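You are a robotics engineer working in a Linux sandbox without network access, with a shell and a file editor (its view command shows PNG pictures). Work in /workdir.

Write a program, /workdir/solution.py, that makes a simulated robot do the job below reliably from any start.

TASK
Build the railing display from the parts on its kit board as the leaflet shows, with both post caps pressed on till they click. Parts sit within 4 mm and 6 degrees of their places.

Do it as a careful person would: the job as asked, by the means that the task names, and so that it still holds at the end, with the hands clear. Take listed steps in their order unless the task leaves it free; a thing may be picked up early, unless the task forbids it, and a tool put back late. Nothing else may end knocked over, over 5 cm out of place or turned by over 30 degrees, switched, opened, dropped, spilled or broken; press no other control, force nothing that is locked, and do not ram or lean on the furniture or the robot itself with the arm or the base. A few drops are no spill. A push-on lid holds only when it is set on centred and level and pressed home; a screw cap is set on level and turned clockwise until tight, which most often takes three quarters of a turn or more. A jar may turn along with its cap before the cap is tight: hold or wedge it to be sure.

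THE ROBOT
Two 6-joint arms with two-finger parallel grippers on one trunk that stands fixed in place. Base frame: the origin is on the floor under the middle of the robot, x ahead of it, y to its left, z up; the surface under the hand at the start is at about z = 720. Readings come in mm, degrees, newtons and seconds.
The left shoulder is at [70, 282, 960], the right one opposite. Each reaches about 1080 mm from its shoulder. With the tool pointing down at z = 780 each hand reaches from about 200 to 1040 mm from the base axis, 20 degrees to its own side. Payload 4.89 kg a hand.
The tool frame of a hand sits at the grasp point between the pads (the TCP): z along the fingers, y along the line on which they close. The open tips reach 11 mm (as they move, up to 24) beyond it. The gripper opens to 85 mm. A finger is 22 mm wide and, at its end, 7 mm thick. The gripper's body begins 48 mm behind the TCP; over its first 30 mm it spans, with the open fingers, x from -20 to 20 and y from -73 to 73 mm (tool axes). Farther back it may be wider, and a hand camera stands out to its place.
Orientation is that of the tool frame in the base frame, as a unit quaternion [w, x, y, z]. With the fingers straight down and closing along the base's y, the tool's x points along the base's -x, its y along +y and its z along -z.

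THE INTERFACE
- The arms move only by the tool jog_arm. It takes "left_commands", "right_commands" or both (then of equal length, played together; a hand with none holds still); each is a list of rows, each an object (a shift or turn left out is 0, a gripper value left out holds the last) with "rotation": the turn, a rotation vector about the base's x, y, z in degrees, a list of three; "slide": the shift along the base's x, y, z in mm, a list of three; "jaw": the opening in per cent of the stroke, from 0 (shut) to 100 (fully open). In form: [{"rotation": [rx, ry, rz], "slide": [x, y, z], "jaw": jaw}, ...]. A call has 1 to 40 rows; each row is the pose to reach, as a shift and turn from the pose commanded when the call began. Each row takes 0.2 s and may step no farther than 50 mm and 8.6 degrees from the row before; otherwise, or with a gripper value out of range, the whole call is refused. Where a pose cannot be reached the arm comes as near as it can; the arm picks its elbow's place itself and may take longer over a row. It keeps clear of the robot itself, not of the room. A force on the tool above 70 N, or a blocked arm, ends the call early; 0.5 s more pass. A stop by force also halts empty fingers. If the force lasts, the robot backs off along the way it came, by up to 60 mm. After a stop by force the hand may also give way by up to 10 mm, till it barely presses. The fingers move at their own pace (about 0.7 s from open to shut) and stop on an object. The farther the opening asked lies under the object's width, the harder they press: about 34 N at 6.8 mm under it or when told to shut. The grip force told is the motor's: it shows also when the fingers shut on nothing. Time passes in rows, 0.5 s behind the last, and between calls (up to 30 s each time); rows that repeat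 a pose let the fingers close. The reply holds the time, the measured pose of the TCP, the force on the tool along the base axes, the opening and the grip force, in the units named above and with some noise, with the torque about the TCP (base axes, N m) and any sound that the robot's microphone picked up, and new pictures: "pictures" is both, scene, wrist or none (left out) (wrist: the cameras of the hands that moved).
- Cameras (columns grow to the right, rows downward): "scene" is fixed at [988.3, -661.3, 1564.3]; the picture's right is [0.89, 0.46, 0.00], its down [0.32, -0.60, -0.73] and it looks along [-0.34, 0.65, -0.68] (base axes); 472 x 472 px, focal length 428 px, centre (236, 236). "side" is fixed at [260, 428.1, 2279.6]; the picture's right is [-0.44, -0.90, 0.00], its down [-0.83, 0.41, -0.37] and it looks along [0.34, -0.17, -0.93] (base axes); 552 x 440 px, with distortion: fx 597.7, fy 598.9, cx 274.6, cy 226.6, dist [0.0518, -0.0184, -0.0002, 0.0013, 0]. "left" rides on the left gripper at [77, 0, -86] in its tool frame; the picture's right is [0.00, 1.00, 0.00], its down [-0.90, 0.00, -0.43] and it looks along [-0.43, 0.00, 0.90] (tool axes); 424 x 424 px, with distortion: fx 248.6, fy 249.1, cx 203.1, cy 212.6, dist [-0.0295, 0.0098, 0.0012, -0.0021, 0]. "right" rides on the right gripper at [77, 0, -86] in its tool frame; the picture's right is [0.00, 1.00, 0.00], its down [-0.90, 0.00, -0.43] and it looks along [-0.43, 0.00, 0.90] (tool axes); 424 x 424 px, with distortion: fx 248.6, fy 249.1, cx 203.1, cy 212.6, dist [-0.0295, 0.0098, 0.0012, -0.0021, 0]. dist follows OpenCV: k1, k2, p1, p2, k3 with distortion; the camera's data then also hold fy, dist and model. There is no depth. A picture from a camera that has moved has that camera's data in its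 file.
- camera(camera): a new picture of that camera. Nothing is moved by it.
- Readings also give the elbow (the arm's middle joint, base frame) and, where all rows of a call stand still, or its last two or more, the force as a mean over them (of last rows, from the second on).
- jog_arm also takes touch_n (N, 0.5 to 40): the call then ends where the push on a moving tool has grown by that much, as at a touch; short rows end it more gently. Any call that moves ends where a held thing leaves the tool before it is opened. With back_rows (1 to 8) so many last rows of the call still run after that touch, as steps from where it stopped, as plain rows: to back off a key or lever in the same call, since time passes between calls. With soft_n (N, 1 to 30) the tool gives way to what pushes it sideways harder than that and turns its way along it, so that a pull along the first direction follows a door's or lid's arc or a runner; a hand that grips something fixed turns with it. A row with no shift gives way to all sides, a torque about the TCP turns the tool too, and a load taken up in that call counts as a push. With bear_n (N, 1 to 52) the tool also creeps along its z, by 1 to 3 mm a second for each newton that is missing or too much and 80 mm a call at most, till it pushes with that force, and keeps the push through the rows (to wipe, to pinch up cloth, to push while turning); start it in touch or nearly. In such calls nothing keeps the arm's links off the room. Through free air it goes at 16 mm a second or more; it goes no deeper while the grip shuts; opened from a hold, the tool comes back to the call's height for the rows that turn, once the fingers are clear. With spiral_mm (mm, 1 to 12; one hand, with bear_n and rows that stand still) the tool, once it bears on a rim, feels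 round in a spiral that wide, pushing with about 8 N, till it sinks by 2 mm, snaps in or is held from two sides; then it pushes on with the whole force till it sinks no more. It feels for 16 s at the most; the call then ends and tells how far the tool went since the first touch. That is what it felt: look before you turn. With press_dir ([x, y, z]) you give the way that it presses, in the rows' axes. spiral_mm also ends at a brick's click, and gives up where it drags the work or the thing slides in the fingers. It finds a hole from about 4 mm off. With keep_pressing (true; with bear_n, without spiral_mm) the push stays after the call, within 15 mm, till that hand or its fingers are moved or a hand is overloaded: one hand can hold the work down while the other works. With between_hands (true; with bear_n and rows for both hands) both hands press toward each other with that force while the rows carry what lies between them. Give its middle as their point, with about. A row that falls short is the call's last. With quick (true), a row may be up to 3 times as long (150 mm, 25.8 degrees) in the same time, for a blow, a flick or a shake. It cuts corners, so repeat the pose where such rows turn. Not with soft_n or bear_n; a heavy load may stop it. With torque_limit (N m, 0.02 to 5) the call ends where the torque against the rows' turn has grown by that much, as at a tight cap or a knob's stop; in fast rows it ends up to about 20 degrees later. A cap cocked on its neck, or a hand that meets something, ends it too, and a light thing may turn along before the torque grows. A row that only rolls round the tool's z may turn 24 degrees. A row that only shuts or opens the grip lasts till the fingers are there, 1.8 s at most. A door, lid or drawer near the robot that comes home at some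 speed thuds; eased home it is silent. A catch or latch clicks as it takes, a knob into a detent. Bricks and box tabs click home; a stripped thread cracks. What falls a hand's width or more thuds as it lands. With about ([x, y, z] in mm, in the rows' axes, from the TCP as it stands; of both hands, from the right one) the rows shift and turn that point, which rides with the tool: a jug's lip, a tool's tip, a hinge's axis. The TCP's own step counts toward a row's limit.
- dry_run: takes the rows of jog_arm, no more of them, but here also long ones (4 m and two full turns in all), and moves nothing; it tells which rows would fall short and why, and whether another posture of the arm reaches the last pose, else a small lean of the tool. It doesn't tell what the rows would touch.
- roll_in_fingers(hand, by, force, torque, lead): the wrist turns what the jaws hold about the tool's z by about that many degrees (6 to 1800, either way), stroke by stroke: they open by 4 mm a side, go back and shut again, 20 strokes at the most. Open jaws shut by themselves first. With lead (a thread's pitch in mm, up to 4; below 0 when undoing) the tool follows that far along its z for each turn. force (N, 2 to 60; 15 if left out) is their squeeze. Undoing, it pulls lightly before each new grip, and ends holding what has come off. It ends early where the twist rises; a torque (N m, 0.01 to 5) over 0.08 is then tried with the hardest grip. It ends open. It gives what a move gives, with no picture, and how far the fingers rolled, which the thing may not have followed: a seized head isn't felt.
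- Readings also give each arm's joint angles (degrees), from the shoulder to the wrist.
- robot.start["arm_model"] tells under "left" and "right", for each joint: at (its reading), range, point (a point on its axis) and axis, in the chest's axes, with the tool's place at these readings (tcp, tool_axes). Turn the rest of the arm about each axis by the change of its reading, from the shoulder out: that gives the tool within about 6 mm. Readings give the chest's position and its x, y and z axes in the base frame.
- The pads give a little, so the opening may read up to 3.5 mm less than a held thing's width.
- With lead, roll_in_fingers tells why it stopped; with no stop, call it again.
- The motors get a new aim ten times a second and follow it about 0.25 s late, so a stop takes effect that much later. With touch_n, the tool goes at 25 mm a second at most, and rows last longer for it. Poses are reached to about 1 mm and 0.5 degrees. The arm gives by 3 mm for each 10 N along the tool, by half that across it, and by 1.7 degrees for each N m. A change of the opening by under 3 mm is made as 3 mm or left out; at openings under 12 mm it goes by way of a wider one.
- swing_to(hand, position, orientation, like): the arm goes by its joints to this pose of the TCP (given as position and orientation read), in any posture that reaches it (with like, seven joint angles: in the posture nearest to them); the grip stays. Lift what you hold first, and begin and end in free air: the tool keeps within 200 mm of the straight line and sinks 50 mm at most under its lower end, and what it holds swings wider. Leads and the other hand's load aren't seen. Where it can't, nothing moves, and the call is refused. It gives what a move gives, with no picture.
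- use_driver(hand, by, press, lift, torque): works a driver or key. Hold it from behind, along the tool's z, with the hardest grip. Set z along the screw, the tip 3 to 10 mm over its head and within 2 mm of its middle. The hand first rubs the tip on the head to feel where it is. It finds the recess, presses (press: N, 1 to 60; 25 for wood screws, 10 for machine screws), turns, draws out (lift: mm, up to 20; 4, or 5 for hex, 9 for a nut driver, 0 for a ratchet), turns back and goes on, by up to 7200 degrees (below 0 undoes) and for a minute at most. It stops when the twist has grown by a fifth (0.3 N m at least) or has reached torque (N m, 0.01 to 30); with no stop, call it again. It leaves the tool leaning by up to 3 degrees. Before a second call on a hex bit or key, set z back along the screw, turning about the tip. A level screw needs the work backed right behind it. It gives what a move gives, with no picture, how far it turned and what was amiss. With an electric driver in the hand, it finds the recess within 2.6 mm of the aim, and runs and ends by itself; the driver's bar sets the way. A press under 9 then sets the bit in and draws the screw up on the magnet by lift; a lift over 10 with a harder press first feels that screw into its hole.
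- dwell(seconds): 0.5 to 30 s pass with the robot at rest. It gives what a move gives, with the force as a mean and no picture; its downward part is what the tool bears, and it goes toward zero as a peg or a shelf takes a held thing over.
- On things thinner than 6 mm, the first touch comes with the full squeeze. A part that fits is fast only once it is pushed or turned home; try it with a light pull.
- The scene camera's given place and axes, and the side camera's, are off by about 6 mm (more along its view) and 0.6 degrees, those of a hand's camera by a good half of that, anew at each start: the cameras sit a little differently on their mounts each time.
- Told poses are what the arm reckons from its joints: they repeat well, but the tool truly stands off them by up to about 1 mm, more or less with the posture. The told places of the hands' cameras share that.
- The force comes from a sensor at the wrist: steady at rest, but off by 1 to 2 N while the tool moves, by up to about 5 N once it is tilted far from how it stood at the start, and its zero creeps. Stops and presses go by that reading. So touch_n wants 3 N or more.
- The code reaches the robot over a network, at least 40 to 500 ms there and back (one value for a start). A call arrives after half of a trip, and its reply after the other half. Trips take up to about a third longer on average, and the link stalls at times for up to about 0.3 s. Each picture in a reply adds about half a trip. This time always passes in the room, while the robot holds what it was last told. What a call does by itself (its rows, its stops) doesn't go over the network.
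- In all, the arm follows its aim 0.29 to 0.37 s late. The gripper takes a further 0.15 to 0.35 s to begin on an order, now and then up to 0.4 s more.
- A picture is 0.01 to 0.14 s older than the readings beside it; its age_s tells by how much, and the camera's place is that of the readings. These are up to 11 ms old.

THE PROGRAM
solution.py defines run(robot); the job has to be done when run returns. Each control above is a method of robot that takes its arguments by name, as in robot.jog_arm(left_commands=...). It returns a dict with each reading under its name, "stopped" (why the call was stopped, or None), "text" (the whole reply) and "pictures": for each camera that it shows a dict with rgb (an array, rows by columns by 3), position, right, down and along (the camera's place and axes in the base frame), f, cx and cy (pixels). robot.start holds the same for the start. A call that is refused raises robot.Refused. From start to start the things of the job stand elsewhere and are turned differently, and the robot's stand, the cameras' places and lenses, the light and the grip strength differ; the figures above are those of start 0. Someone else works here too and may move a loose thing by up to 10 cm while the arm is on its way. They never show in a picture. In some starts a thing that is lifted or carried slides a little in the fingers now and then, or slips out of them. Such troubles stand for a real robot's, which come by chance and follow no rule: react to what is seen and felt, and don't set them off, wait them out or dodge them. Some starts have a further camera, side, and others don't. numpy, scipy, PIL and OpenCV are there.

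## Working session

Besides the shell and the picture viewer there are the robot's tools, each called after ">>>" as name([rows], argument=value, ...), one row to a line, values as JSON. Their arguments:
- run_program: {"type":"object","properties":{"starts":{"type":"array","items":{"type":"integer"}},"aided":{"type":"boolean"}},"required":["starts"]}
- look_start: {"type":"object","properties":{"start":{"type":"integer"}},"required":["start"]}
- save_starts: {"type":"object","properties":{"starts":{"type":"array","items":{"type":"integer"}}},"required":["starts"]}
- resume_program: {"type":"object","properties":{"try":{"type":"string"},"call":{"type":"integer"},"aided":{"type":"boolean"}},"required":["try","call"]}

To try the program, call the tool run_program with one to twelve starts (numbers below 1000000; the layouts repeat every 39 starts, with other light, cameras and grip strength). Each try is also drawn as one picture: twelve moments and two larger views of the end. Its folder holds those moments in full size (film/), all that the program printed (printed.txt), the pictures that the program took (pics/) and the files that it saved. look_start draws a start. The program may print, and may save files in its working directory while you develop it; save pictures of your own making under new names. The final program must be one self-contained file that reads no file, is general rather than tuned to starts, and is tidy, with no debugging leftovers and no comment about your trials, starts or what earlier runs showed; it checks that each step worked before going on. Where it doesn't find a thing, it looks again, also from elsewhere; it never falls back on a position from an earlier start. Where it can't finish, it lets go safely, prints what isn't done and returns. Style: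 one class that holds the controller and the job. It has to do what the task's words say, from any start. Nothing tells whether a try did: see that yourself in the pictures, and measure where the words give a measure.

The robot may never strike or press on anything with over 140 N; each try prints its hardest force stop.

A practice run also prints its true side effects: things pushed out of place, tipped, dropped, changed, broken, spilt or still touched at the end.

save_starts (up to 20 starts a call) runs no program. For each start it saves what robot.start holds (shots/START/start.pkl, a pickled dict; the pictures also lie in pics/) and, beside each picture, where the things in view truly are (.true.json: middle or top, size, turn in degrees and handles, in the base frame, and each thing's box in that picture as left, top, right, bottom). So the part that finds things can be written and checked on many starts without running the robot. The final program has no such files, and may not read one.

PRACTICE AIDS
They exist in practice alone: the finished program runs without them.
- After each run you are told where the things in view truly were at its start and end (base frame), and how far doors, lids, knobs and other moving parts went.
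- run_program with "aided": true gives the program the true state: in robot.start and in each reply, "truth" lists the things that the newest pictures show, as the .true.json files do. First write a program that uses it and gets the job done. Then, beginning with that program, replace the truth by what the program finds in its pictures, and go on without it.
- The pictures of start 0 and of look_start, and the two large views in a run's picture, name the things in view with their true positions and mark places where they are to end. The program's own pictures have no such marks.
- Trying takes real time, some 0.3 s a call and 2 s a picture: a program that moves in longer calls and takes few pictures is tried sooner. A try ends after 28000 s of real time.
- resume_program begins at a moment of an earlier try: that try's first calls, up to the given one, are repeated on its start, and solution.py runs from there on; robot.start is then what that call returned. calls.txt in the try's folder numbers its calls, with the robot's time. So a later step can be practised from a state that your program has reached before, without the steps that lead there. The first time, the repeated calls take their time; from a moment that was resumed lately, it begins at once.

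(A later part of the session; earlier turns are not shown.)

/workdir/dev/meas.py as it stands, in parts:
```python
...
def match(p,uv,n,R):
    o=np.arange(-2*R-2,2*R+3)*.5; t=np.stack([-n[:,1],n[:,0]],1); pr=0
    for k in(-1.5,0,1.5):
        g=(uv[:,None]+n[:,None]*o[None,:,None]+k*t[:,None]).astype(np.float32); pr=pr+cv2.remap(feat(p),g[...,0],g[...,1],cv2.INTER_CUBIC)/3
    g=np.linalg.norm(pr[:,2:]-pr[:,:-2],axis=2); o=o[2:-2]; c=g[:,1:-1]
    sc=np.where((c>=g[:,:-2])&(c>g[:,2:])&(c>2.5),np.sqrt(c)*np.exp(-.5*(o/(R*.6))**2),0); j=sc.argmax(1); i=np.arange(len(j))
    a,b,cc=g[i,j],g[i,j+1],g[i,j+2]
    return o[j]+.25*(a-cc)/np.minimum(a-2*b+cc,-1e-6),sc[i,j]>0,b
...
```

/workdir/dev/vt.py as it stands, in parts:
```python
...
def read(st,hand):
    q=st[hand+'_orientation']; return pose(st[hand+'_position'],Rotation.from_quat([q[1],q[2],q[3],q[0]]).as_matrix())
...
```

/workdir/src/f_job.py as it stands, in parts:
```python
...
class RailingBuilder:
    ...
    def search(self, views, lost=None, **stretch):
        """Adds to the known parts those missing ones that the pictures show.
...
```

>>> run_program(starts=[36,3,9,23,43,47,49,54], aided=true)

```text
start 36: the program ran to its end; ended at 1033 s after 495 calls; force stops 0; side effects: none; picture: runs/027_start36/film.png
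truly, at the start (base frame, mm): white trim collar middle [826.0, 475.0, 740.0], turned 91.0 degrees; bracketed post sleeve middle [883.0, -103.0, 841.0], turned 166.0 degrees; white trim collar middle [810.0, 652.0, 740.0], turned -164.0 degrees; bracketed post sleeve middle [931.0, -308.0, 841.0], turned 110.0 degrees; white rail support middle [962.0, 664.0, 753.0], turned -84.0 degrees; white bottom rail middle [713.0, 503.0, 746.0], turned -90.0 degrees; silver guide rail middle [713.0, 183.0, 742.0], turned -90.0 degrees; black baluster middle [808.0, -93.0, 804.0], turned -90.0 degrees; black baluster middle [808.0, -140.0, 804.0], turned -90.0 degrees; black baluster middle [808.0, -187.0, 804.0], turned -90.0 degrees; black baluster middle [808.0, -234.0, 804.0], turned -90.0 degrees; black baluster middle [808.0, -281.0, 804.0], turned -90.0 degrees; cedar hand rail middle [705.0, -222.0, 744.0], turned 92.0 degrees; black post cap middle [918.0, 473.0, 748.0], turned -95.0 degrees; black post cap middle [918.0, 568.0, 748.0], turned -85.0 degrees; railing kit board middle [818.0, 183.0, 740.0], turned -90.0 degrees
truly, at the end (base frame, mm): white trim collar middle [863.0, 13.0, 768.0], turned 90.0 degrees; bracketed post sleeve middle [863.0, 344.0, 869.0], turned -90.0 degrees; white trim collar middle [863.0, 353.0, 768.0], turned 90.0 degrees; bracketed post sleeve middle [863.0, 22.0, 869.0], turned 90.0 degrees; white rail support middle [864.0, 183.0, 781.0], turned -114.0 degrees; white bottom rail middle [863.0, 183.0, 819.0], turned -90.0 degrees; silver guide rail middle [863.0, 183.0, 945.0], turned 90.0 degrees; black baluster middle [864.0, 277.0, 882.0], turned -74.0 degrees; black baluster middle [864.0, 229.0, 882.0], turned -75.0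 degrees; black baluster middle [864.0, 183.0, 882.0], turned -63.0 degrees; black baluster middle [863.0, 136.0, 882.0], turned -60.0 degrees; black baluster middle [862.0, 89.0, 882.0], turned -78.0 degrees; cedar hand rail middle [864.0, 183.0, 957.0], turned 90.0 degrees; black post cap middle [863.0, 353.0, 986.0], turned 91.0 degrees; black post cap middle [863.0, 13.0, 986.0], turned -90.0 degrees; vice jaw middle [583.0, -580.0, 950.0], slid to -0.0 (shut 0.0, open 80.0)
truly, parts that move: vice jaw slides from 0 (shut) to 80 (open) mm: -0 at the start, -0 to -0 on the way, -0 at the end
The railing display is built and both caps have clicked.

start 3: the program ran to its end; ended at 979 s after 510 calls; force stops 0; side effects: none; picture: runs/027_start3/film.png
truly, at the start (base frame, mm): white trim collar middle [819.0, 522.0, 740.0], turned -118.0 degrees; bracketed post sleeve middle [896.0, -134.0, 841.0], turned 123.0 degrees; white trim collar middle [799.0, 654.0, 740.0], turned -137.0 degrees; bracketed post sleeve middle [903.0, -308.0, 841.0], turned -14.0 degrees; white rail support middle [947.0, 695.0, 742.0], turned 79.0 degrees; white bottom rail middle [713.0, 503.0, 746.0], turned -90.0 degrees; silver guide rail middle [728.0, 181.0, 742.0], turned 75.0 degrees; black baluster middle [808.0, -93.0, 804.0], turned -90.0 degrees; black baluster middle [808.0, -140.0, 804.0], turned -90.0 degrees; black baluster middle [808.0, -187.0, 804.0], turned -90.0 degrees; black baluster middle [808.0, -234.0, 804.0], turned -90.0 degrees; black baluster middle [808.0, -281.0, 804.0], turned -90.0 degrees; cedar hand rail middle [721.0, -182.0, 744.0], turned 104.0 degrees; black post cap middle [991.0, 293.0, 744.0], turned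 -94.0 degrees; black post cap middle [918.0, 568.0, 748.0], turned -85.0 degrees
truly, at the end (base frame, mm): white trim collar middle [863.0, 353.0, 768.0], turned -89.0 degrees; bracketed post sleeve middle [864.0, 344.0, 869.0], turned -90.0 degrees; white trim collar middle [863.0, 12.0, 768.0], turned -180.0 degrees; bracketed post sleeve middle [863.0, 21.0, 869.0], turned 90.0 degrees; white rail support middle [864.0, 182.0, 781.0], turned 19.0 degrees; white bottom rail middle [863.0, 182.0, 819.0], turned 90.0 degrees; silver guide rail middle [864.0, 182.0, 945.0], turned 90.0 degrees; black baluster middle [864.0, 276.0, 882.0], turned -90.0 degrees; black baluster middle [864.0, 229.0, 882.0], turned -75.0 degrees; black baluster middle [863.0, 183.0, 882.0], turned -46.0 degrees; black baluster middle [863.0, 135.0, 882.0], turned -45.0 degrees; black baluster middle [864.0, 89.0, 882.0], turned -60.0 degrees; cedar hand rail middle [864.0, 183.0, 957.0], turned 90.0 degrees; black post cap middle [864.0, 353.0, 986.0], turned 180.0 degrees; black post cap middle [863.0, 12.0, 986.0], turned -90.0 degrees; vice jaw middle [582.0, -580.0, 950.0], slid to -0.0 (shut 0.0, open 80.0)
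truly, parts that move: vice jaw slides from 0 (shut) to 80 (open) mm: -0 at the start, -0 to -0 on the way, -0 at the end
The railing display is built and both caps have clicked.

start 9: the program ran to its end; ended at 977 s after 495 calls; force stops 0; side effects: none; picture: runs/027_start9/film.png
truly, at the start (base frame, mm): white trim collar middle [738.0, 460.0, 740.0], turned -180.0 degrees; bracketed post sleeve middle [897.0, -356.0, 830.0], turned 103.0 degrees; white trim collar middle [758.0, 598.0, 740.0], turned -86.0 degrees; bracketed post sleeve middle [893.0, -156.0, 841.0], turned 146.0 degrees; white rail support middle [787.0, 713.0, 742.0], turned -116.0 degrees; white bottom rail middle [635.0, 498.0, 746.0], turned 81.0 degrees; silver guide rail middle [660.0, 165.0, 742.0], turned 110.0 degrees; black baluster middle [758.0, -93.0, 804.0], turned -90.0 degrees; black baluster middle [758.0, -140.0, 804.0], turned -90.0 degrees; black baluster middle [758.0, -187.0, 804.0], turned -90.0 degrees; black baluster middle [758.0, -234.0, 804.0], turned -90.0 degrees; black baluster middle [758.0, -281.0, 804.0], turned -90.0 degrees; cedar hand rail middle [637.0, -169.0, 744.0], turned 94.0 degrees; black post cap middle [896.0, 465.0, 748.0], turned 91.0 degrees; black post cap middle [868.0, 677.0, 748.0], turned -148.0 degrees; vice jaw middle [532.0, -580.0, 950.0], slid to -0.0 (shut 0.0, open 80.0)
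truly, at the end (base frame, mm): white trim collar middle [812.0, 13.0, 768.0], turned -89.0 degrees; bracketed post sleeve middle [813.0, 22.0, 869.0], turned 91.0 degrees; white trim collar middle [813.0, 352.0, 768.0], turned 180.0 degrees; bracketed post sleeve middle [813.0, 343.0, 869.0], turned -90.0 degrees; white rail support middle [813.0, 183.0, 781.0], turned 139.0 degrees; white bottom rail middle [813.0, 183.0, 819.0], turned 90.0 degrees; silver guide rail middle [813.0, 182.0, 945.0], turned 90.0 degrees; black baluster middle [813.0, 276.0, 882.0], turned -106.0 degrees; black baluster middle [813.0, 229.0, 882.0], turned -75.0 degrees; black baluster middle [813.0, 182.0, 882.0], turned -75.0 degrees; black baluster middle [813.0, 135.0, 882.0], turned -76.0 degrees; black baluster middle [813.0, 88.0, 882.0], turned -79.0 degrees; cedar hand rail middle [813.0, 182.0, 957.0], turned 90.0 degrees; black post cap middle [813.0, 352.0, 986.0], turned 91.0 degrees; black post cap middle [813.0, 13.0, 986.0], turned -179.0 degrees; vice jaw middle [532.0, -580.0, 950.0], slid to -0.0 (shut 0.0, open 80.0)
truly, parts that move: vice jaw slides from 0 (shut) to 80 (open) mm: -0 at the start, -0 to -0 on the way, -0 at the end
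The railing display is built and both caps have clicked.

start 23: the program ran to its end; ended at 1079 s after 542 calls; force stops 0; side effects: none; picture: runs/027_start23/film.png
truly, at the start (base frame, mm): white trim collar middle [844.0, 531.0, 740.0], turned 116.0 degrees; bracketed post sleeve middle [788.0, -319.0, 830.0], turned 148.0 degrees; white trim collar middle [762.0, 675.0, 740.0], turned 81.0 degrees; bracketed post sleeve middle [850.0, -142.0, 841.0], turned 30.0 degrees; white rail support middle [883.0, 618.0, 753.0], turned -107.0 degrees; white bottom rail middle [663.0, 553.0, 746.0], turned -90.0 degrees; silver guide rail middle [663.0, 233.0, 742.0], turned -90.0 degrees; black baluster middle [758.0, -43.0, 804.0], turned -90.0 degrees; black baluster middle [758.0, -90.0, 804.0], turned -90.0 degrees; black baluster middle [758.0, -137.0, 804.0], turned -90.0 degrees; black baluster middle [758.0, -184.0, 804.0], turned -90.0 degrees; black baluster middle [758.0, -231.0, 804.0], turned -90.0 degrees; cedar hand rail middle [673.0, -126.0, 744.0], turned -99.0 degrees; black post cap middle [886.0, 680.0, 748.0], turned 7.0 degrees; black post cap middle [834.0, 773.0, 737.0], turned -23.0 degrees; railing display base middle [813.0, 233.0, 800.0], turned -90.0 degrees
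truly, at the end (base frame, mm): white trim collar middle [813.0, 63.0, 768.0], turned -180.0 degrees; bracketed post sleeve middle [813.0, 394.0, 869.0], turned -90.0 degrees; white trim collar middle [812.0, 403.0, 768.0], turned 0.0 degrees; bracketed post sleeve middle [813.0, 71.0, 869.0], turned 90.0 degrees; white rail support middle [814.0, 233.0, 781.0], turned 174.0 degrees; white bottom rail middle [813.0, 232.0, 819.0], turned -90.0 degrees; silver guide rail middle [812.0, 232.0, 945.0], turned 90.0 degrees; black baluster middle [812.0, 326.0, 882.0], turned -79.0 degrees; black baluster middle [813.0, 280.0, 882.0], turned -30.0 degrees; black baluster middle [812.0, 233.0, 882.0], turned -30.0 degrees; black baluster middle [812.0, 185.0, 882.0], turned -60.0 degrees; black baluster middle [812.0, 138.0, 882.0], turned -60.0 degrees; cedar hand rail middle [812.0, 232.0, 957.0], turned 90.0 degrees; black post cap middle [813.0, 403.0, 986.0], turned 0.0 degrees; black post cap middle [813.0, 62.0, 986.0], turned -89.0 degrees; vice jaw middle [532.0, -530.0, 950.0], slid to -0.0 (shut 0.0, open 80.0)
truly, parts that move: vice jaw slides from 0 (shut) to 80 (open) mm: -0 at the start, -0 to -0 on the way, -0 at the end
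baluster: the baluster slipped out of the fingers; trying again
hand rail: the fingers met something on their way to the hand rail; trying again
The railing display is built and both caps have clicked.

start 43: the program ran to its end; ended at 1217 s after 511 calls; force stops 0; side effects: none; picture: runs/027_start43/film.png
truly, at the start (base frame, mm): white trim collar middle [808.0, 583.0, 740.0], turned -94.0 degrees; bracketed post sleeve middle [926.0, 1.0, 841.0], turned -153.0 degrees; white trim collar middle [919.0, 807.0, 736.0], turned 177.0 degrees; bracketed post sleeve middle [787.0, -283.0, 830.0], turned -116.0 degrees; white rail support middle [883.0, 680.0, 753.0], turned 174.0 degrees; white bottom rail middle [713.0, 603.0, 746.0], turned -90.0 degrees; silver guide rail middle [713.0, 283.0, 742.0], turned -90.0 degrees; black baluster middle [808.0, 7.0, 804.0], turned -90.0 degrees; black baluster middle [808.0, -40.0, 804.0], turned -90.0 degrees; black baluster middle [808.0, -87.0, 804.0], turned -90.0 degrees; black baluster middle [808.0, -134.0, 804.0], turned -90.0 degrees; black baluster middle [808.0, -181.0, 804.0], turned -90.0 degrees; cedar hand rail middle [718.0, -37.0, 744.0], turned -90.0 degrees; black post cap middle [931.0, 604.0, 748.0], turned -174.0 degrees; black post cap middle [949.0, 680.0, 748.0], turned 179.0 degrees; railing display base middle [863.0, 283.0, 800.0], turned -90.0 degrees
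truly, at the end (base frame, mm): white trim collar middle [863.0, 113.0, 768.0], turned 0.0 degrees; bracketed post sleeve middle [863.0, 443.0, 869.0], turned -91.0 degrees; white trim collar middle [863.0, 453.0, 768.0], turned 0.0 degrees; bracketed post sleeve middle [863.0, 121.0, 869.0], turned 90.0 degrees; white rail support middle [864.0, 283.0, 781.0], turned 159.0 degrees; white bottom rail middle [862.0, 282.0, 819.0], turned -90.0 degrees; silver guide rail middle [863.0, 283.0, 945.0], turned -90.0 degrees; black baluster middle [863.0, 376.0, 882.0], turned -44.0 degrees; black baluster middle [863.0, 329.0, 882.0], turned -60.0 degrees; black baluster middle [863.0, 282.0, 882.0], turned -59.0 degrees; black baluster middle [862.0, 235.0, 882.0], turned -60.0 degrees; black baluster middle [862.0, 188.0, 882.0], turned -46.0 degrees; cedar hand rail middle [863.0, 283.0, 957.0], turned -90.0 degrees; black post cap middle [863.0, 452.0, 986.0], turned 180.0 degrees; black post cap middle [863.0, 112.0, 986.0], turned -180.0 degrees; vice jaw middle [582.0, -480.0, 950.0], slid to -0.0 (shut 0.0, open 80.0)
truly, parts that move: vice jaw slides from 0 (shut) to 80 (open) mm: -0 at the start, -0 to -0 on the way, -0 at the end
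The railing display is built and both caps have clicked.

start 47: the program ran to its end; ended at 1056 s after 528 calls; force stops 0; side effects: none; picture: runs/027_start47/film.png
truly, at the start (base frame, mm): white trim collar middle [808.0, 483.0, 740.0], turned -94.0 degrees; bracketed post sleeve middle [926.0, -190.0, 841.0], turned -54.0 degrees; white trim collar middle [791.0, 691.0, 738.0], turned 7.0 degrees; bracketed post sleeve middle [1040.0, -342.0, 752.0], turned -83.0 degrees; white rail support middle [927.0, 674.0, 753.0], turned 100.0 degrees; white bottom rail middle [713.0, 503.0, 746.0], turned -90.0 degrees; silver guide rail middle [710.0, 107.0, 742.0], turned -105.0 degrees; black baluster middle [808.0, -93.0, 804.0], turned -90.0 degrees; black baluster middle [808.0, -140.0, 804.0], turned -90.0 degrees; black baluster middle [808.0, -187.0, 804.0], turned -90.0 degrees; black baluster middle [808.0, -234.0, 804.0], turned -90.0 degrees; black baluster middle [808.0, -281.0, 804.0], turned -90.0 degrees; cedar hand rail middle [703.0, -207.0, 744.0], turned -87.0 degrees; black post cap middle [892.0, 456.0, 748.0], turned 176.0 degrees; black post cap middle [918.0, 568.0, 748.0], turned -85.0 degrees; vice screw bar middle [508.0, -580.0, 926.0], turned to -0.0 degrees (shut 0.0, open 200.0)
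truly, at the end (base frame, mm): white trim collar middle [863.0, 13.0, 768.0], turned -90.0 degrees; bracketed post sleeve middle [864.0, 344.0, 869.0], turned -90.0 degrees; white trim collar middle [863.0, 352.0, 768.0], turned -90.0 degrees; bracketed post sleeve middle [863.0, 22.0, 869.0], turned 90.0 degrees; white rail support middle [864.0, 182.0, 781.0], turned 71.0 degrees; white bottom rail middle [864.0, 183.0, 819.0], turned -90.0 degrees; silver guide rail middle [864.0, 183.0, 945.0], turned -90.0 degrees; black baluster middle [864.0, 278.0, 882.0], turned -90.0 degrees; black baluster middle [864.0, 231.0, 882.0], turned -75.0 degrees; black baluster middle [863.0, 183.0, 882.0], turned -45.0 degrees; black baluster middle [863.0, 137.0, 882.0], turned -60.0 degrees; black baluster middle [864.0, 90.0, 882.0], turned -60.0 degrees; cedar hand rail middle [864.0, 182.0, 957.0], turned -90.0 degrees; black post cap middle [863.0, 13.0, 986.0], turned -90.0 degrees; black post cap middle [864.0, 353.0, 986.0], turned -90.0 degrees; vice jaw middle [582.0, -580.0, 950.0], slid to -0.0 (shut 0.0, open 80.0)
truly, parts that move: vice screw bar turns from 0 (shut) to 200 (open) degrees: -0 at the start, -0 to -0 on the way, -0 at the end; vice jaw slides from 0 (shut) to 80 (open) mm: -0 at the start, -0 to -0 on the way, -0 at the end
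The railing display is built and both caps have clicked.

start 49: the program ran to its end; ended at 1374 s after 663 calls; force stops 0; side effects: none; picture: runs/027_start49/film.png
truly, at the start (base frame, mm): white trim collar middle [799.0, 492.0, 740.0], turned -45.0 degrees; bracketed post sleeve middle [919.0, -140.0, 841.0], turned -14.0 degrees; white trim collar middle [787.0, 628.0, 740.0], turned -51.0 degrees; bracketed post sleeve middle [1083.0, -267.0, 757.0], turned 16.0 degrees; white rail support middle [948.0, 637.0, 753.0], turned 151.0 degrees; white bottom rail middle [693.0, 481.0, 746.0], turned -95.0 degrees; silver guide rail middle [713.0, 183.0, 742.0], turned -90.0 degrees; black baluster middle [808.0, -93.0, 804.0], turned -90.0 degrees; black baluster middle [808.0, -140.0, 804.0], turned -90.0 degrees; black baluster middle [808.0, -187.0, 804.0], turned -90.0 degrees; black baluster middle [808.0, -234.0, 804.0], turned -90.0 degrees; black baluster middle [808.0, -281.0, 804.0], turned -90.0 degrees; cedar hand rail middle [722.0, -166.0, 744.0], turned -92.0 degrees; black post cap middle [873.0, 736.0, 737.0], turned 17.0 degrees; black post cap middle [925.0, 529.0, 748.0], turned -10.0 degrees; railing display base middle [863.0, 183.0, 800.0], turned -90.0 degrees
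truly, at the end (base frame, mm): 
truly, parts that move: vice jaw slides from 0 (shut) to 80 (open) mm: -0 at the start, -0 to -0 on the way, -0 at the end
sleeve: it has shifted in the fingers; trying again
cap: the cap slipped out of the fingers; trying again
cap: it had to be slid out from where it lay; trying again
cap: it had to be slid out from where it lay; trying again
cap: it had to be slid out from where it lay; trying again
cap: it had to be slid out from where it lay; trying again
cap: it had to be slid out from where it lay; trying again
cap: it had to be slid out from where it lay; trying again
cap: it had to be slid out from where it lay; trying again
Not done: 1 x cap not put in

start 54: the program ran to its end; ended at 1183 s after 531 calls; force stops 0; side effects: none; picture: runs/027_start54/film.png
truly, at the start (base frame, mm): white trim collar middle [808.0, 483.0, 740.0], turned -94.0 degrees; bracketed post sleeve middle [956.0, -143.0, 841.0], turned -109.0 degrees; white trim collar middle [830.0, 700.0, 737.0], turned -85.0 degrees; bracketed post sleeve middle [866.0, -223.0, 841.0], turned -94.0 degrees; white rail support middle [949.0, 717.0, 742.0], turned -52.0 degrees; white bottom rail middle [731.0, 548.0, 746.0], turned -89.0 degrees; silver guide rail middle [686.0, 226.0, 742.0], turned -85.0 degrees; black baluster middle [808.0, -93.0, 804.0], turned -90.0 degrees; black baluster middle [808.0, -140.0, 804.0], turned -90.0 degrees; black baluster middle [808.0, -187.0, 804.0], turned -90.0 degrees; black baluster middle [808.0, -234.0, 804.0], turned -90.0 degrees; black baluster middle [808.0, -281.0, 804.0], turned -90.0 degrees; cedar hand rail middle [714.0, -200.0, 744.0], turned -109.0 degrees; black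 post cap middle [918.0, 473.0, 748.0], turned -95.0 degrees; black post cap middle [873.0, 587.0, 748.0], turned 140.0 degrees; vice screw bar middle [508.0, -580.0, 926.0], turned to -0.0 degrees (shut 0.0, open 200.0)
truly, at the end (base frame, mm): white trim collar middle [863.0, 13.0, 768.0], turned -90.0 degrees; bracketed post sleeve middle [863.0, 21.0, 869.0], turned 90.0 degrees; white trim collar middle [864.0, 353.0, 768.0], turned 180.0 degrees; bracketed post sleeve middle [864.0, 344.0, 869.0], turned -90.0 degrees; white rail support middle [864.0, 183.0, 781.0], turned -112.0 degrees; white bottom rail middle [864.0, 183.0, 819.0], turned 90.0 degrees; silver guide rail middle [863.0, 181.0, 945.0], turned 90.0 degrees; black baluster middle [864.0, 276.0, 882.0], turned -60.0 degrees; black baluster middle [864.0, 229.0, 882.0], turned -30.0 degrees; black baluster middle [863.0, 183.0, 882.0], turned -45.0 degrees; black baluster middle [863.0, 135.0, 882.0], turned -45.0 degrees; black baluster middle [863.0, 88.0, 882.0], turned -60.0 degrees; cedar hand rail middle [863.0, 183.0, 957.0], turned -90.0 degrees; black post cap middle [863.0, 12.0, 986.0], turned -90.0 degrees; black post cap middle [864.0, 353.0, 986.0], turned 1.0 degrees; vice jaw middle [582.0, -580.0, 950.0], slid to -0.0 (shut 0.0, open 80.0)
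truly, parts that move: vice screw bar turns from 0 (shut) to 200 (open) degrees: -0 at the start, -0 to -0 on the way, -0 at the end; vice jaw slides from 0 (shut) to 80 (open) mm: -0 at the start, -0 to -0 on the way, -0 at the end
The railing display is built and both caps have clicked.
```

```bash
cd /workdir/dev && grep -n "cap slipped" ../runs/027_start49/log.txt; N=$(grep -n "cap slipped" ../runs/027_start49/log.txt | head -1 | cut -d: -f1); tail -n +$((N-14)) ../runs/027_start49/log.txt | sed 's/  */ /g' | cut -c1-190 | head -75; ls ../runs/027_start49/*.jpg | tail -12
```

```text
579:PRINT cap: the cap slipped out of the fingers; trying again
 inspect cap misfit 0.1 [-0. 0.1 -0. ] views 2
=== STEP cap [ 0. -170. 238.] call 514 real 1001 cpu 103
PICK left cap at [ 9.7 553.6 6.1] sup 0.72 tint 0.80 seen 324 vs truth [-0.7 0.1 -0.4] yaw 17.2/17 tilt 0.3/0 grasp [-0. -5.1 26.9] z [-0.1 0.5 -0.9] x [ 0.3 -0.8 -0.5]
 #515 t1022 r n33 p[ 479.5 -400. 1149.5] f[0.4 0.6 1.5] w68.4 
 #516 t1023 l n1 jaw72 p[ 860.5 353.2 1053.3] f[-0.3 -0.3 0.4] w72.0 
 #517 t1029 l n26 p[884.8 697.1 806.7] f[-2.3 -1.3 1.8] w72.0 
 review [] []
 #519 t1030 l n1 p[881.4 704.5 794.8] f[-1.9 -1.6 2.4] w72.0 
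 #520 t1033 l n12 touch6 p[874. 732.2 745.9] f[-2.3 -2. 2.5] w72.0 
 #521 t1035 l n1 jaw0 p[874. 732. 746.1] f[-2.2 -1.7 2.5] w60.0 
 #522 t1037 l n7 p[873.7 684.2 791. ] f[-1.9 -1.5 1. ] w60.0 
 measure #523 cap at [ 9.3 505.3 51.4] sup 0.53 tint 0.92 seen 86 vs truth [-1. -0.2 -0. ] yaw 17.0/17 tilt 0.2/0 drift [-0. 0.5 0.2]
 grip change [ 0.6 0.6 -1.4 -0.1 0.5 -0.1]
 #524 t1041 l n34 p[881.5 637. 870.8] f[-2.1 -1.5 1.2] w0.0 stopped in row 5 (left hand): the held thing left the tool 
PRINT cap: the cap slipped out of the fingers; trying again
=== STEP cap [ 0. -170. 238.] call 524 real 1017 cpu 105
 #525 t1043 l n1 jaw85 p[881.5 636.9 870.9] f[-2.3 -1. 1.4] w85.1 
 #526 t1045 l n7 p[ 879.7 554.1 1020.1] f[-1.3 -0.3 0.5] w85.1 
 #528 t1050 l n21 p[ 794.8 641.6 1018.6] f[-0.6 -0.8 -0.2] w85.1 
 #530 t1052 l n2 p[ 794.7 640. 1019.9] f[-0.9 0.2 -0.5] w85.1 
 review [] []
 found cap at [-15.2 599.1 6. ] sup 0.63 tint 0.84 seen 252 vs truth [-0.6 -0.4 -0.5] yaw 36.0/36 tilt 179.9/180
 missing [] cpu 107
DRAG cap at [-15.2 599.1 6. ] sup 0.63 tint 0.84 seen 252 vs truth [-0.6 -0.4 -0.5] yaw 36.0/36 tilt 179.9/180
 #532 t1056 l n1 jaw0 p[ 794.7 640.1 1019.7] f[-0.7 -0.1 -0.8] w0.0 
 #533 t1060 l n18 p[847.1 777.5 804.2] f[-2.5 -2.3 1.5] w0.0 
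 #534 t1064 l n12 touch5 p[845.9 776.6 780.3] f[-2.1 -1.6 2.2] w0.0 stopped in row 12 (left hand): TOUCH 
 #535 t1067 l n13 bear6 p[830.9 751.6 780.4] f[-1.4 1.2 6.2] w0.0 
 #536 t1069 l n4 p[830.8 751.1 802.5] f[-2.6 -1.2 1.1] w0.0 
 #537 t1070 l n1 p[830.5 751. 805.3] f[-2.7 -1.9 1.1] w0.0 
PRINT cap: it had to be slid out from where it lay; trying again
=== STEP cap [ 0. -170. 238.] call 537 real 1036 cpu 107
 #538 t1072 l n1 jaw85 p[830.6 750.9 805.3] f[-2.5 -1.9 1.2] w85.1 
 #539 t1074 l n10 p[ 810.6 673.1 1020.1] f[-0.9 -0.2 -0.1] w85.1 
 #541 t1077 l n7 p[ 854.2 673.7 1018.5] f[-1.5 -0.4 0.7] w85.1 
 #543 t1082 l n21 p[ 654.6 708.1 1024.6] f[-1.7 -1.1 -1.1] w85.1 
 review [('lea', array([ 0.2, -0.1, -1. , 0.4, -0.4, 0.2]))] []
 found cap at [-30.3 573.7 6.6] sup 0.68 tint 0.83 seen 262 vs truth [-0.7 0.2 0.1] yaw 36.0/36 tilt 177.4/180
 missing [] cpu 108
DRAG cap at [-30.3 573.7 6.6] sup 0.68 tint 0.83 seen 262 vs truth [-0.7 0.2 0.1] yaw 36.0/36 tilt 177.4/180
 #545 t1086 l n1 jaw0 p[ 654.6 707.9 1024.6] f[-1.7 -1.1 -1.1] w0.0 
 #546 t1089 l n12 p[828.9 752.1 806.3] f[-2.8 -2.1 0.7] w0.0 
 #547 t1092 l n12 touch5 p[829.4 753. 780.2] f[-2.5 -1.4 1.6] w0.0 stopped in row 12 (left hand): TOUCH 
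 #548 t1096 l n13 bear6 p[802.9 738.5 776.5] f[-1.9 -1.7 0.2] w0.0 
 #549 t1097 l n4 p[802.8 738.5 801. ] f[-2.3 -1.1 0. ] w0.0 
 #550 t1098 l n1 p[803. 738.2 802.2] f[-2.3 -1.2 -0.4] w0.0 
PRINT cap: it had to be slid out from where it lay; trying again
=== STEP cap [ 0. -170. 238.] call 550 real 1055 cpu 109
 #551 t1100 l n1 jaw85 p[803. 738.2 802.2] f[-2.3 -1.2 0. ] w84.7 
 #552 t1108 l n37 p[ 804.9 84.1 1081.1] f[ 0.2 0.8 -1.4] w84.7 
 #554 t1112 l n10 p[ 754.4 315.1 1081. ] f[-0.8 -0.6 -0.1] w84.7 
 #556 t1115 l n11 p[ 824. 353.6 1070.7] f[-1.9 -1.1 -0.3] w84.7 
 #558 t1118 l n10 p[ 874. 572.9 1071.2] f[-0.1 0.1 -0.6] w84.7 
 #560 t1122 l n16 p[ 717.6 648.1 1070.3] f[-0.4 0.6 -0.1] w84.7 
 #562 t1126 l n16 p[ 673.8 634.7 1061. ] f[-0.2 1.1 -0.2] w84.7 
 #564 t1132 l n23 p[ 519.7 450.5 1099.5] f[-0.6 0.6 0.1] w84.7 
 #565 t1133 r n1 jaw85 p[ 479.6 -400. 1149.5] f[0.2 0.4 0.8] w85.1 
 #566 t1136 r n13 p[ 755.3 -295.6 1121.3] f[-0.4 0.8 1.4] w85.1 
 #568 t1140 r n16 p[ 804.1 -215.5 1121.8] f[-0.1 0.8 1.3] w85.1 
 #570 t1148 r n33 p[ 834.7 -345.2 1121.3] f[-0.2 0.7 1. ] w85.1 
 #572 t1152 r n16 p[ 904.3 -235.4 1101.8] f[ 0.4 -0.4 0.3] w85.1 
 #574 t1155 r n10 p[ 764.7 -46. 1091.5] f[0.3 0.2 1.1] w85.1 
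 #576 t1158 r n8 p[ 854.8 14.4 1091.1] f[ 1. -1. 0.] w85.1 
 review [] []
 found cap at [-31.4 574.5 6.1] sup 0.64 tint 0.77 seen 224 vs truth [-0.8 -0.1 -0.4] yaw 35.7/36 tilt 179.9/180
 missing [] cpu 113
DRAG cap at [-31.4 574.5 6.1] sup 0.64 tint 0.77 seen 224 vs truth [-0.8 -0.1 -0.4] yaw 35.7/36 tilt 179.9/180
 #578 t1168 r n25 p[ 479.7 -400. 1149.7] f[0.6 0.2 0.7] w85.1 
 #579 t1170 l n1 jaw0 p[ 519.9 450.4 1099.4] f[-0.5 0. -0.1] w0.0 
 #580 t1176 l n22 p[828.9 752.6 805.2] f[-2.4 -2.3 1.4] w0.0 
 #581 t1179 l n12 touch5 p[829.4 753.1 780.4] f[-3.4 -1.5 2. ] w0.0 stopped in row 12 (left hand): TOUCH 
 #582 t1182 l n13 bear6 p[803.8 737.3 783. ] f[-1.2 -3.6 6.2] w0.0 
 #583 t1184 l n4 p[802.8 738. 804.9] f[-2.5 -1.3 0.6] w0.0 
 #584 t1185 l n1 p[803.5 737.6 808.1] f[-3.1 -1.4 0.4] w0.0 
PRINT cap: it had to be slid out from where it lay; trying again
../runs/027_start49/o494_cap.jpg
../runs/027_start49/o499_cap.jpg
../runs/027_start49/o505_cap.jpg
../runs/027_start49/o514_cap.jpg
../runs/027_start49/o523_cap.jpg
../runs/027_start49/o531_search.jpg
../runs/027_start49/o544_search.jpg
../runs/027_start49/o577_search.jpg
../runs/027_start49/o591_search.jpg
../runs/027_start49/o604_search.jpg
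../runs/027_start49/o637_search.jpg
../runs/027_start49/o651_search.jpg
```

```bash
cd /workdir/dev && cat > drops.py <<'E'
import re,glob,sys
tot=0; runs=0
for f in sorted(glob.glob('/workdir/runs/0[12]*/log.txt')):
    r=f.split('/')[3]
    if int(r[:3])<12: continue
    L=open(f).read().split('\n'); runs+=1
    for i,l in enumerate(L):
        m=re.match(r'PRINT .*the ([a-z ]+) slipped out',l)
        if m:
            z=re.search(r'p\[\s*(\S+)\s+(\S+)\s+([\d.]+)',L[i-1]); nxt=[x for x in L[i:i+60] if x.startswith('  found '+m[1])]
            t=re.search(r'at (\[.*?\]).*tilt (\S+)',nxt[0]) if nxt else None
            print(r,m[1],'z',z and int(float(z[3])-731),re.sub(' +',' ',t[1])+' '+t[2] if t else '?'); tot+=1
print(tot,runs)
E
python drops.py | sort -k2,2 -s | cut -c1-90
```

```text
38 77
012_start5 baluster z 198 [ -55. -370. 72.9] 0.2/0
020_start38 baluster z 452 [-111.4 -319.6 72.9] 0.1/0
024_start27 baluster z 201 [ -54.6 -323.2 72.7] 0.1/0
025_start37 baluster z 200 [ -54.6 -275.6 72.9] 0.3/0
026_start28 baluster z 199 [ -54.7 -370.7 73. ] 0.1/0
026_start28 baluster z 190 [ -55.5 -464.3 73. ] 0.2/0
027_start23 baluster z 197 [ -54.6 -275.9 73. ] 0.1/0
017_start1 cap z 73 [ 78.2 309.5 16.9] 0.0/0
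024_start22 cap z 253 [101.5 246.4 17. ] 0.0/0
024_start23 cap z 72 [ 74.8 446.9 16.4] 1.3/0
025_start20 cap z 71 [ 50.1 296.8 15.9] 0.7/0
025_start37 cap z 285 [ 36.5 299.8 16.8] 0.0/0
025_start37 cap z 69 [ 72.8 400.5 16.3] 1.3/0
026_start32 cap z 73 [ 42.4 387.4 17.3] 0.1/0
027_start49 cap z 139 [-15.2 599.1 6. ] 179.9/180
012_start4 collar z 69 ?
013_start10 collar z 216 [-76.9 443.8 8.7] 0.0/0
013_start31 collar z 79 [ -9.3 394.5 9. ] 0.1/0
013_start31 collar z 214 [-81.2 320.3 8.7] 0.1/180
013_start38 collar z 66 [ 38.2 278.4 8.8] 0.1/0
020_start38 collar z 67 [-56.7 373.5 7.5] 0.1/0
020_start38 collar z 199 [-51.1 371.9 8.6] 0.1/0
020_start38 collar z 66 [-50.4 362. 8.9] 0.1/0
026_start28 guide rail z 162 [-119.9 -2.5 10.8] 0.5/0
013_start33 hand rail z 306 [-145.3 -393.7 13.6] 10.7/0
020_start11 hand rail z 167 [-125.7 -309.3 13.3] 10.7/0
024_start27 hand rail z 77 [-149.5 -472.5 13. ] 0.1/0
012_start5 sleeve z 328 [ 47. -309.3 109.9] 0.0/0
020_start10 sleeve z 261 [-112.8 198.6 109.5] 179.9/180
020_start38 sleeve z 334 [ 44.7 -332.5 109.9] 0.1/0
020_start38 sleeve z 156 [ 180. -417.2 24.2] 93.6/93
020_start9 sleeve z 233 [-92.9 308.6 27.7] 90.0/90
024_start18 sleeve z 250 [ 35.3 -432.2 110. ] 0.1/0
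024_start20 sleeve z 254 ?
024_start23 sleeve z 242 [ -12.7 -562.9 98.8] 0.2/0
024_start9 sleeve z 380 ?
025_start37 sleeve z 366 [ -16.6 -518.5 93.6] 43.9/44
020_start9 support z 224 [165. 179.5 -3.2] 85.4/90
```

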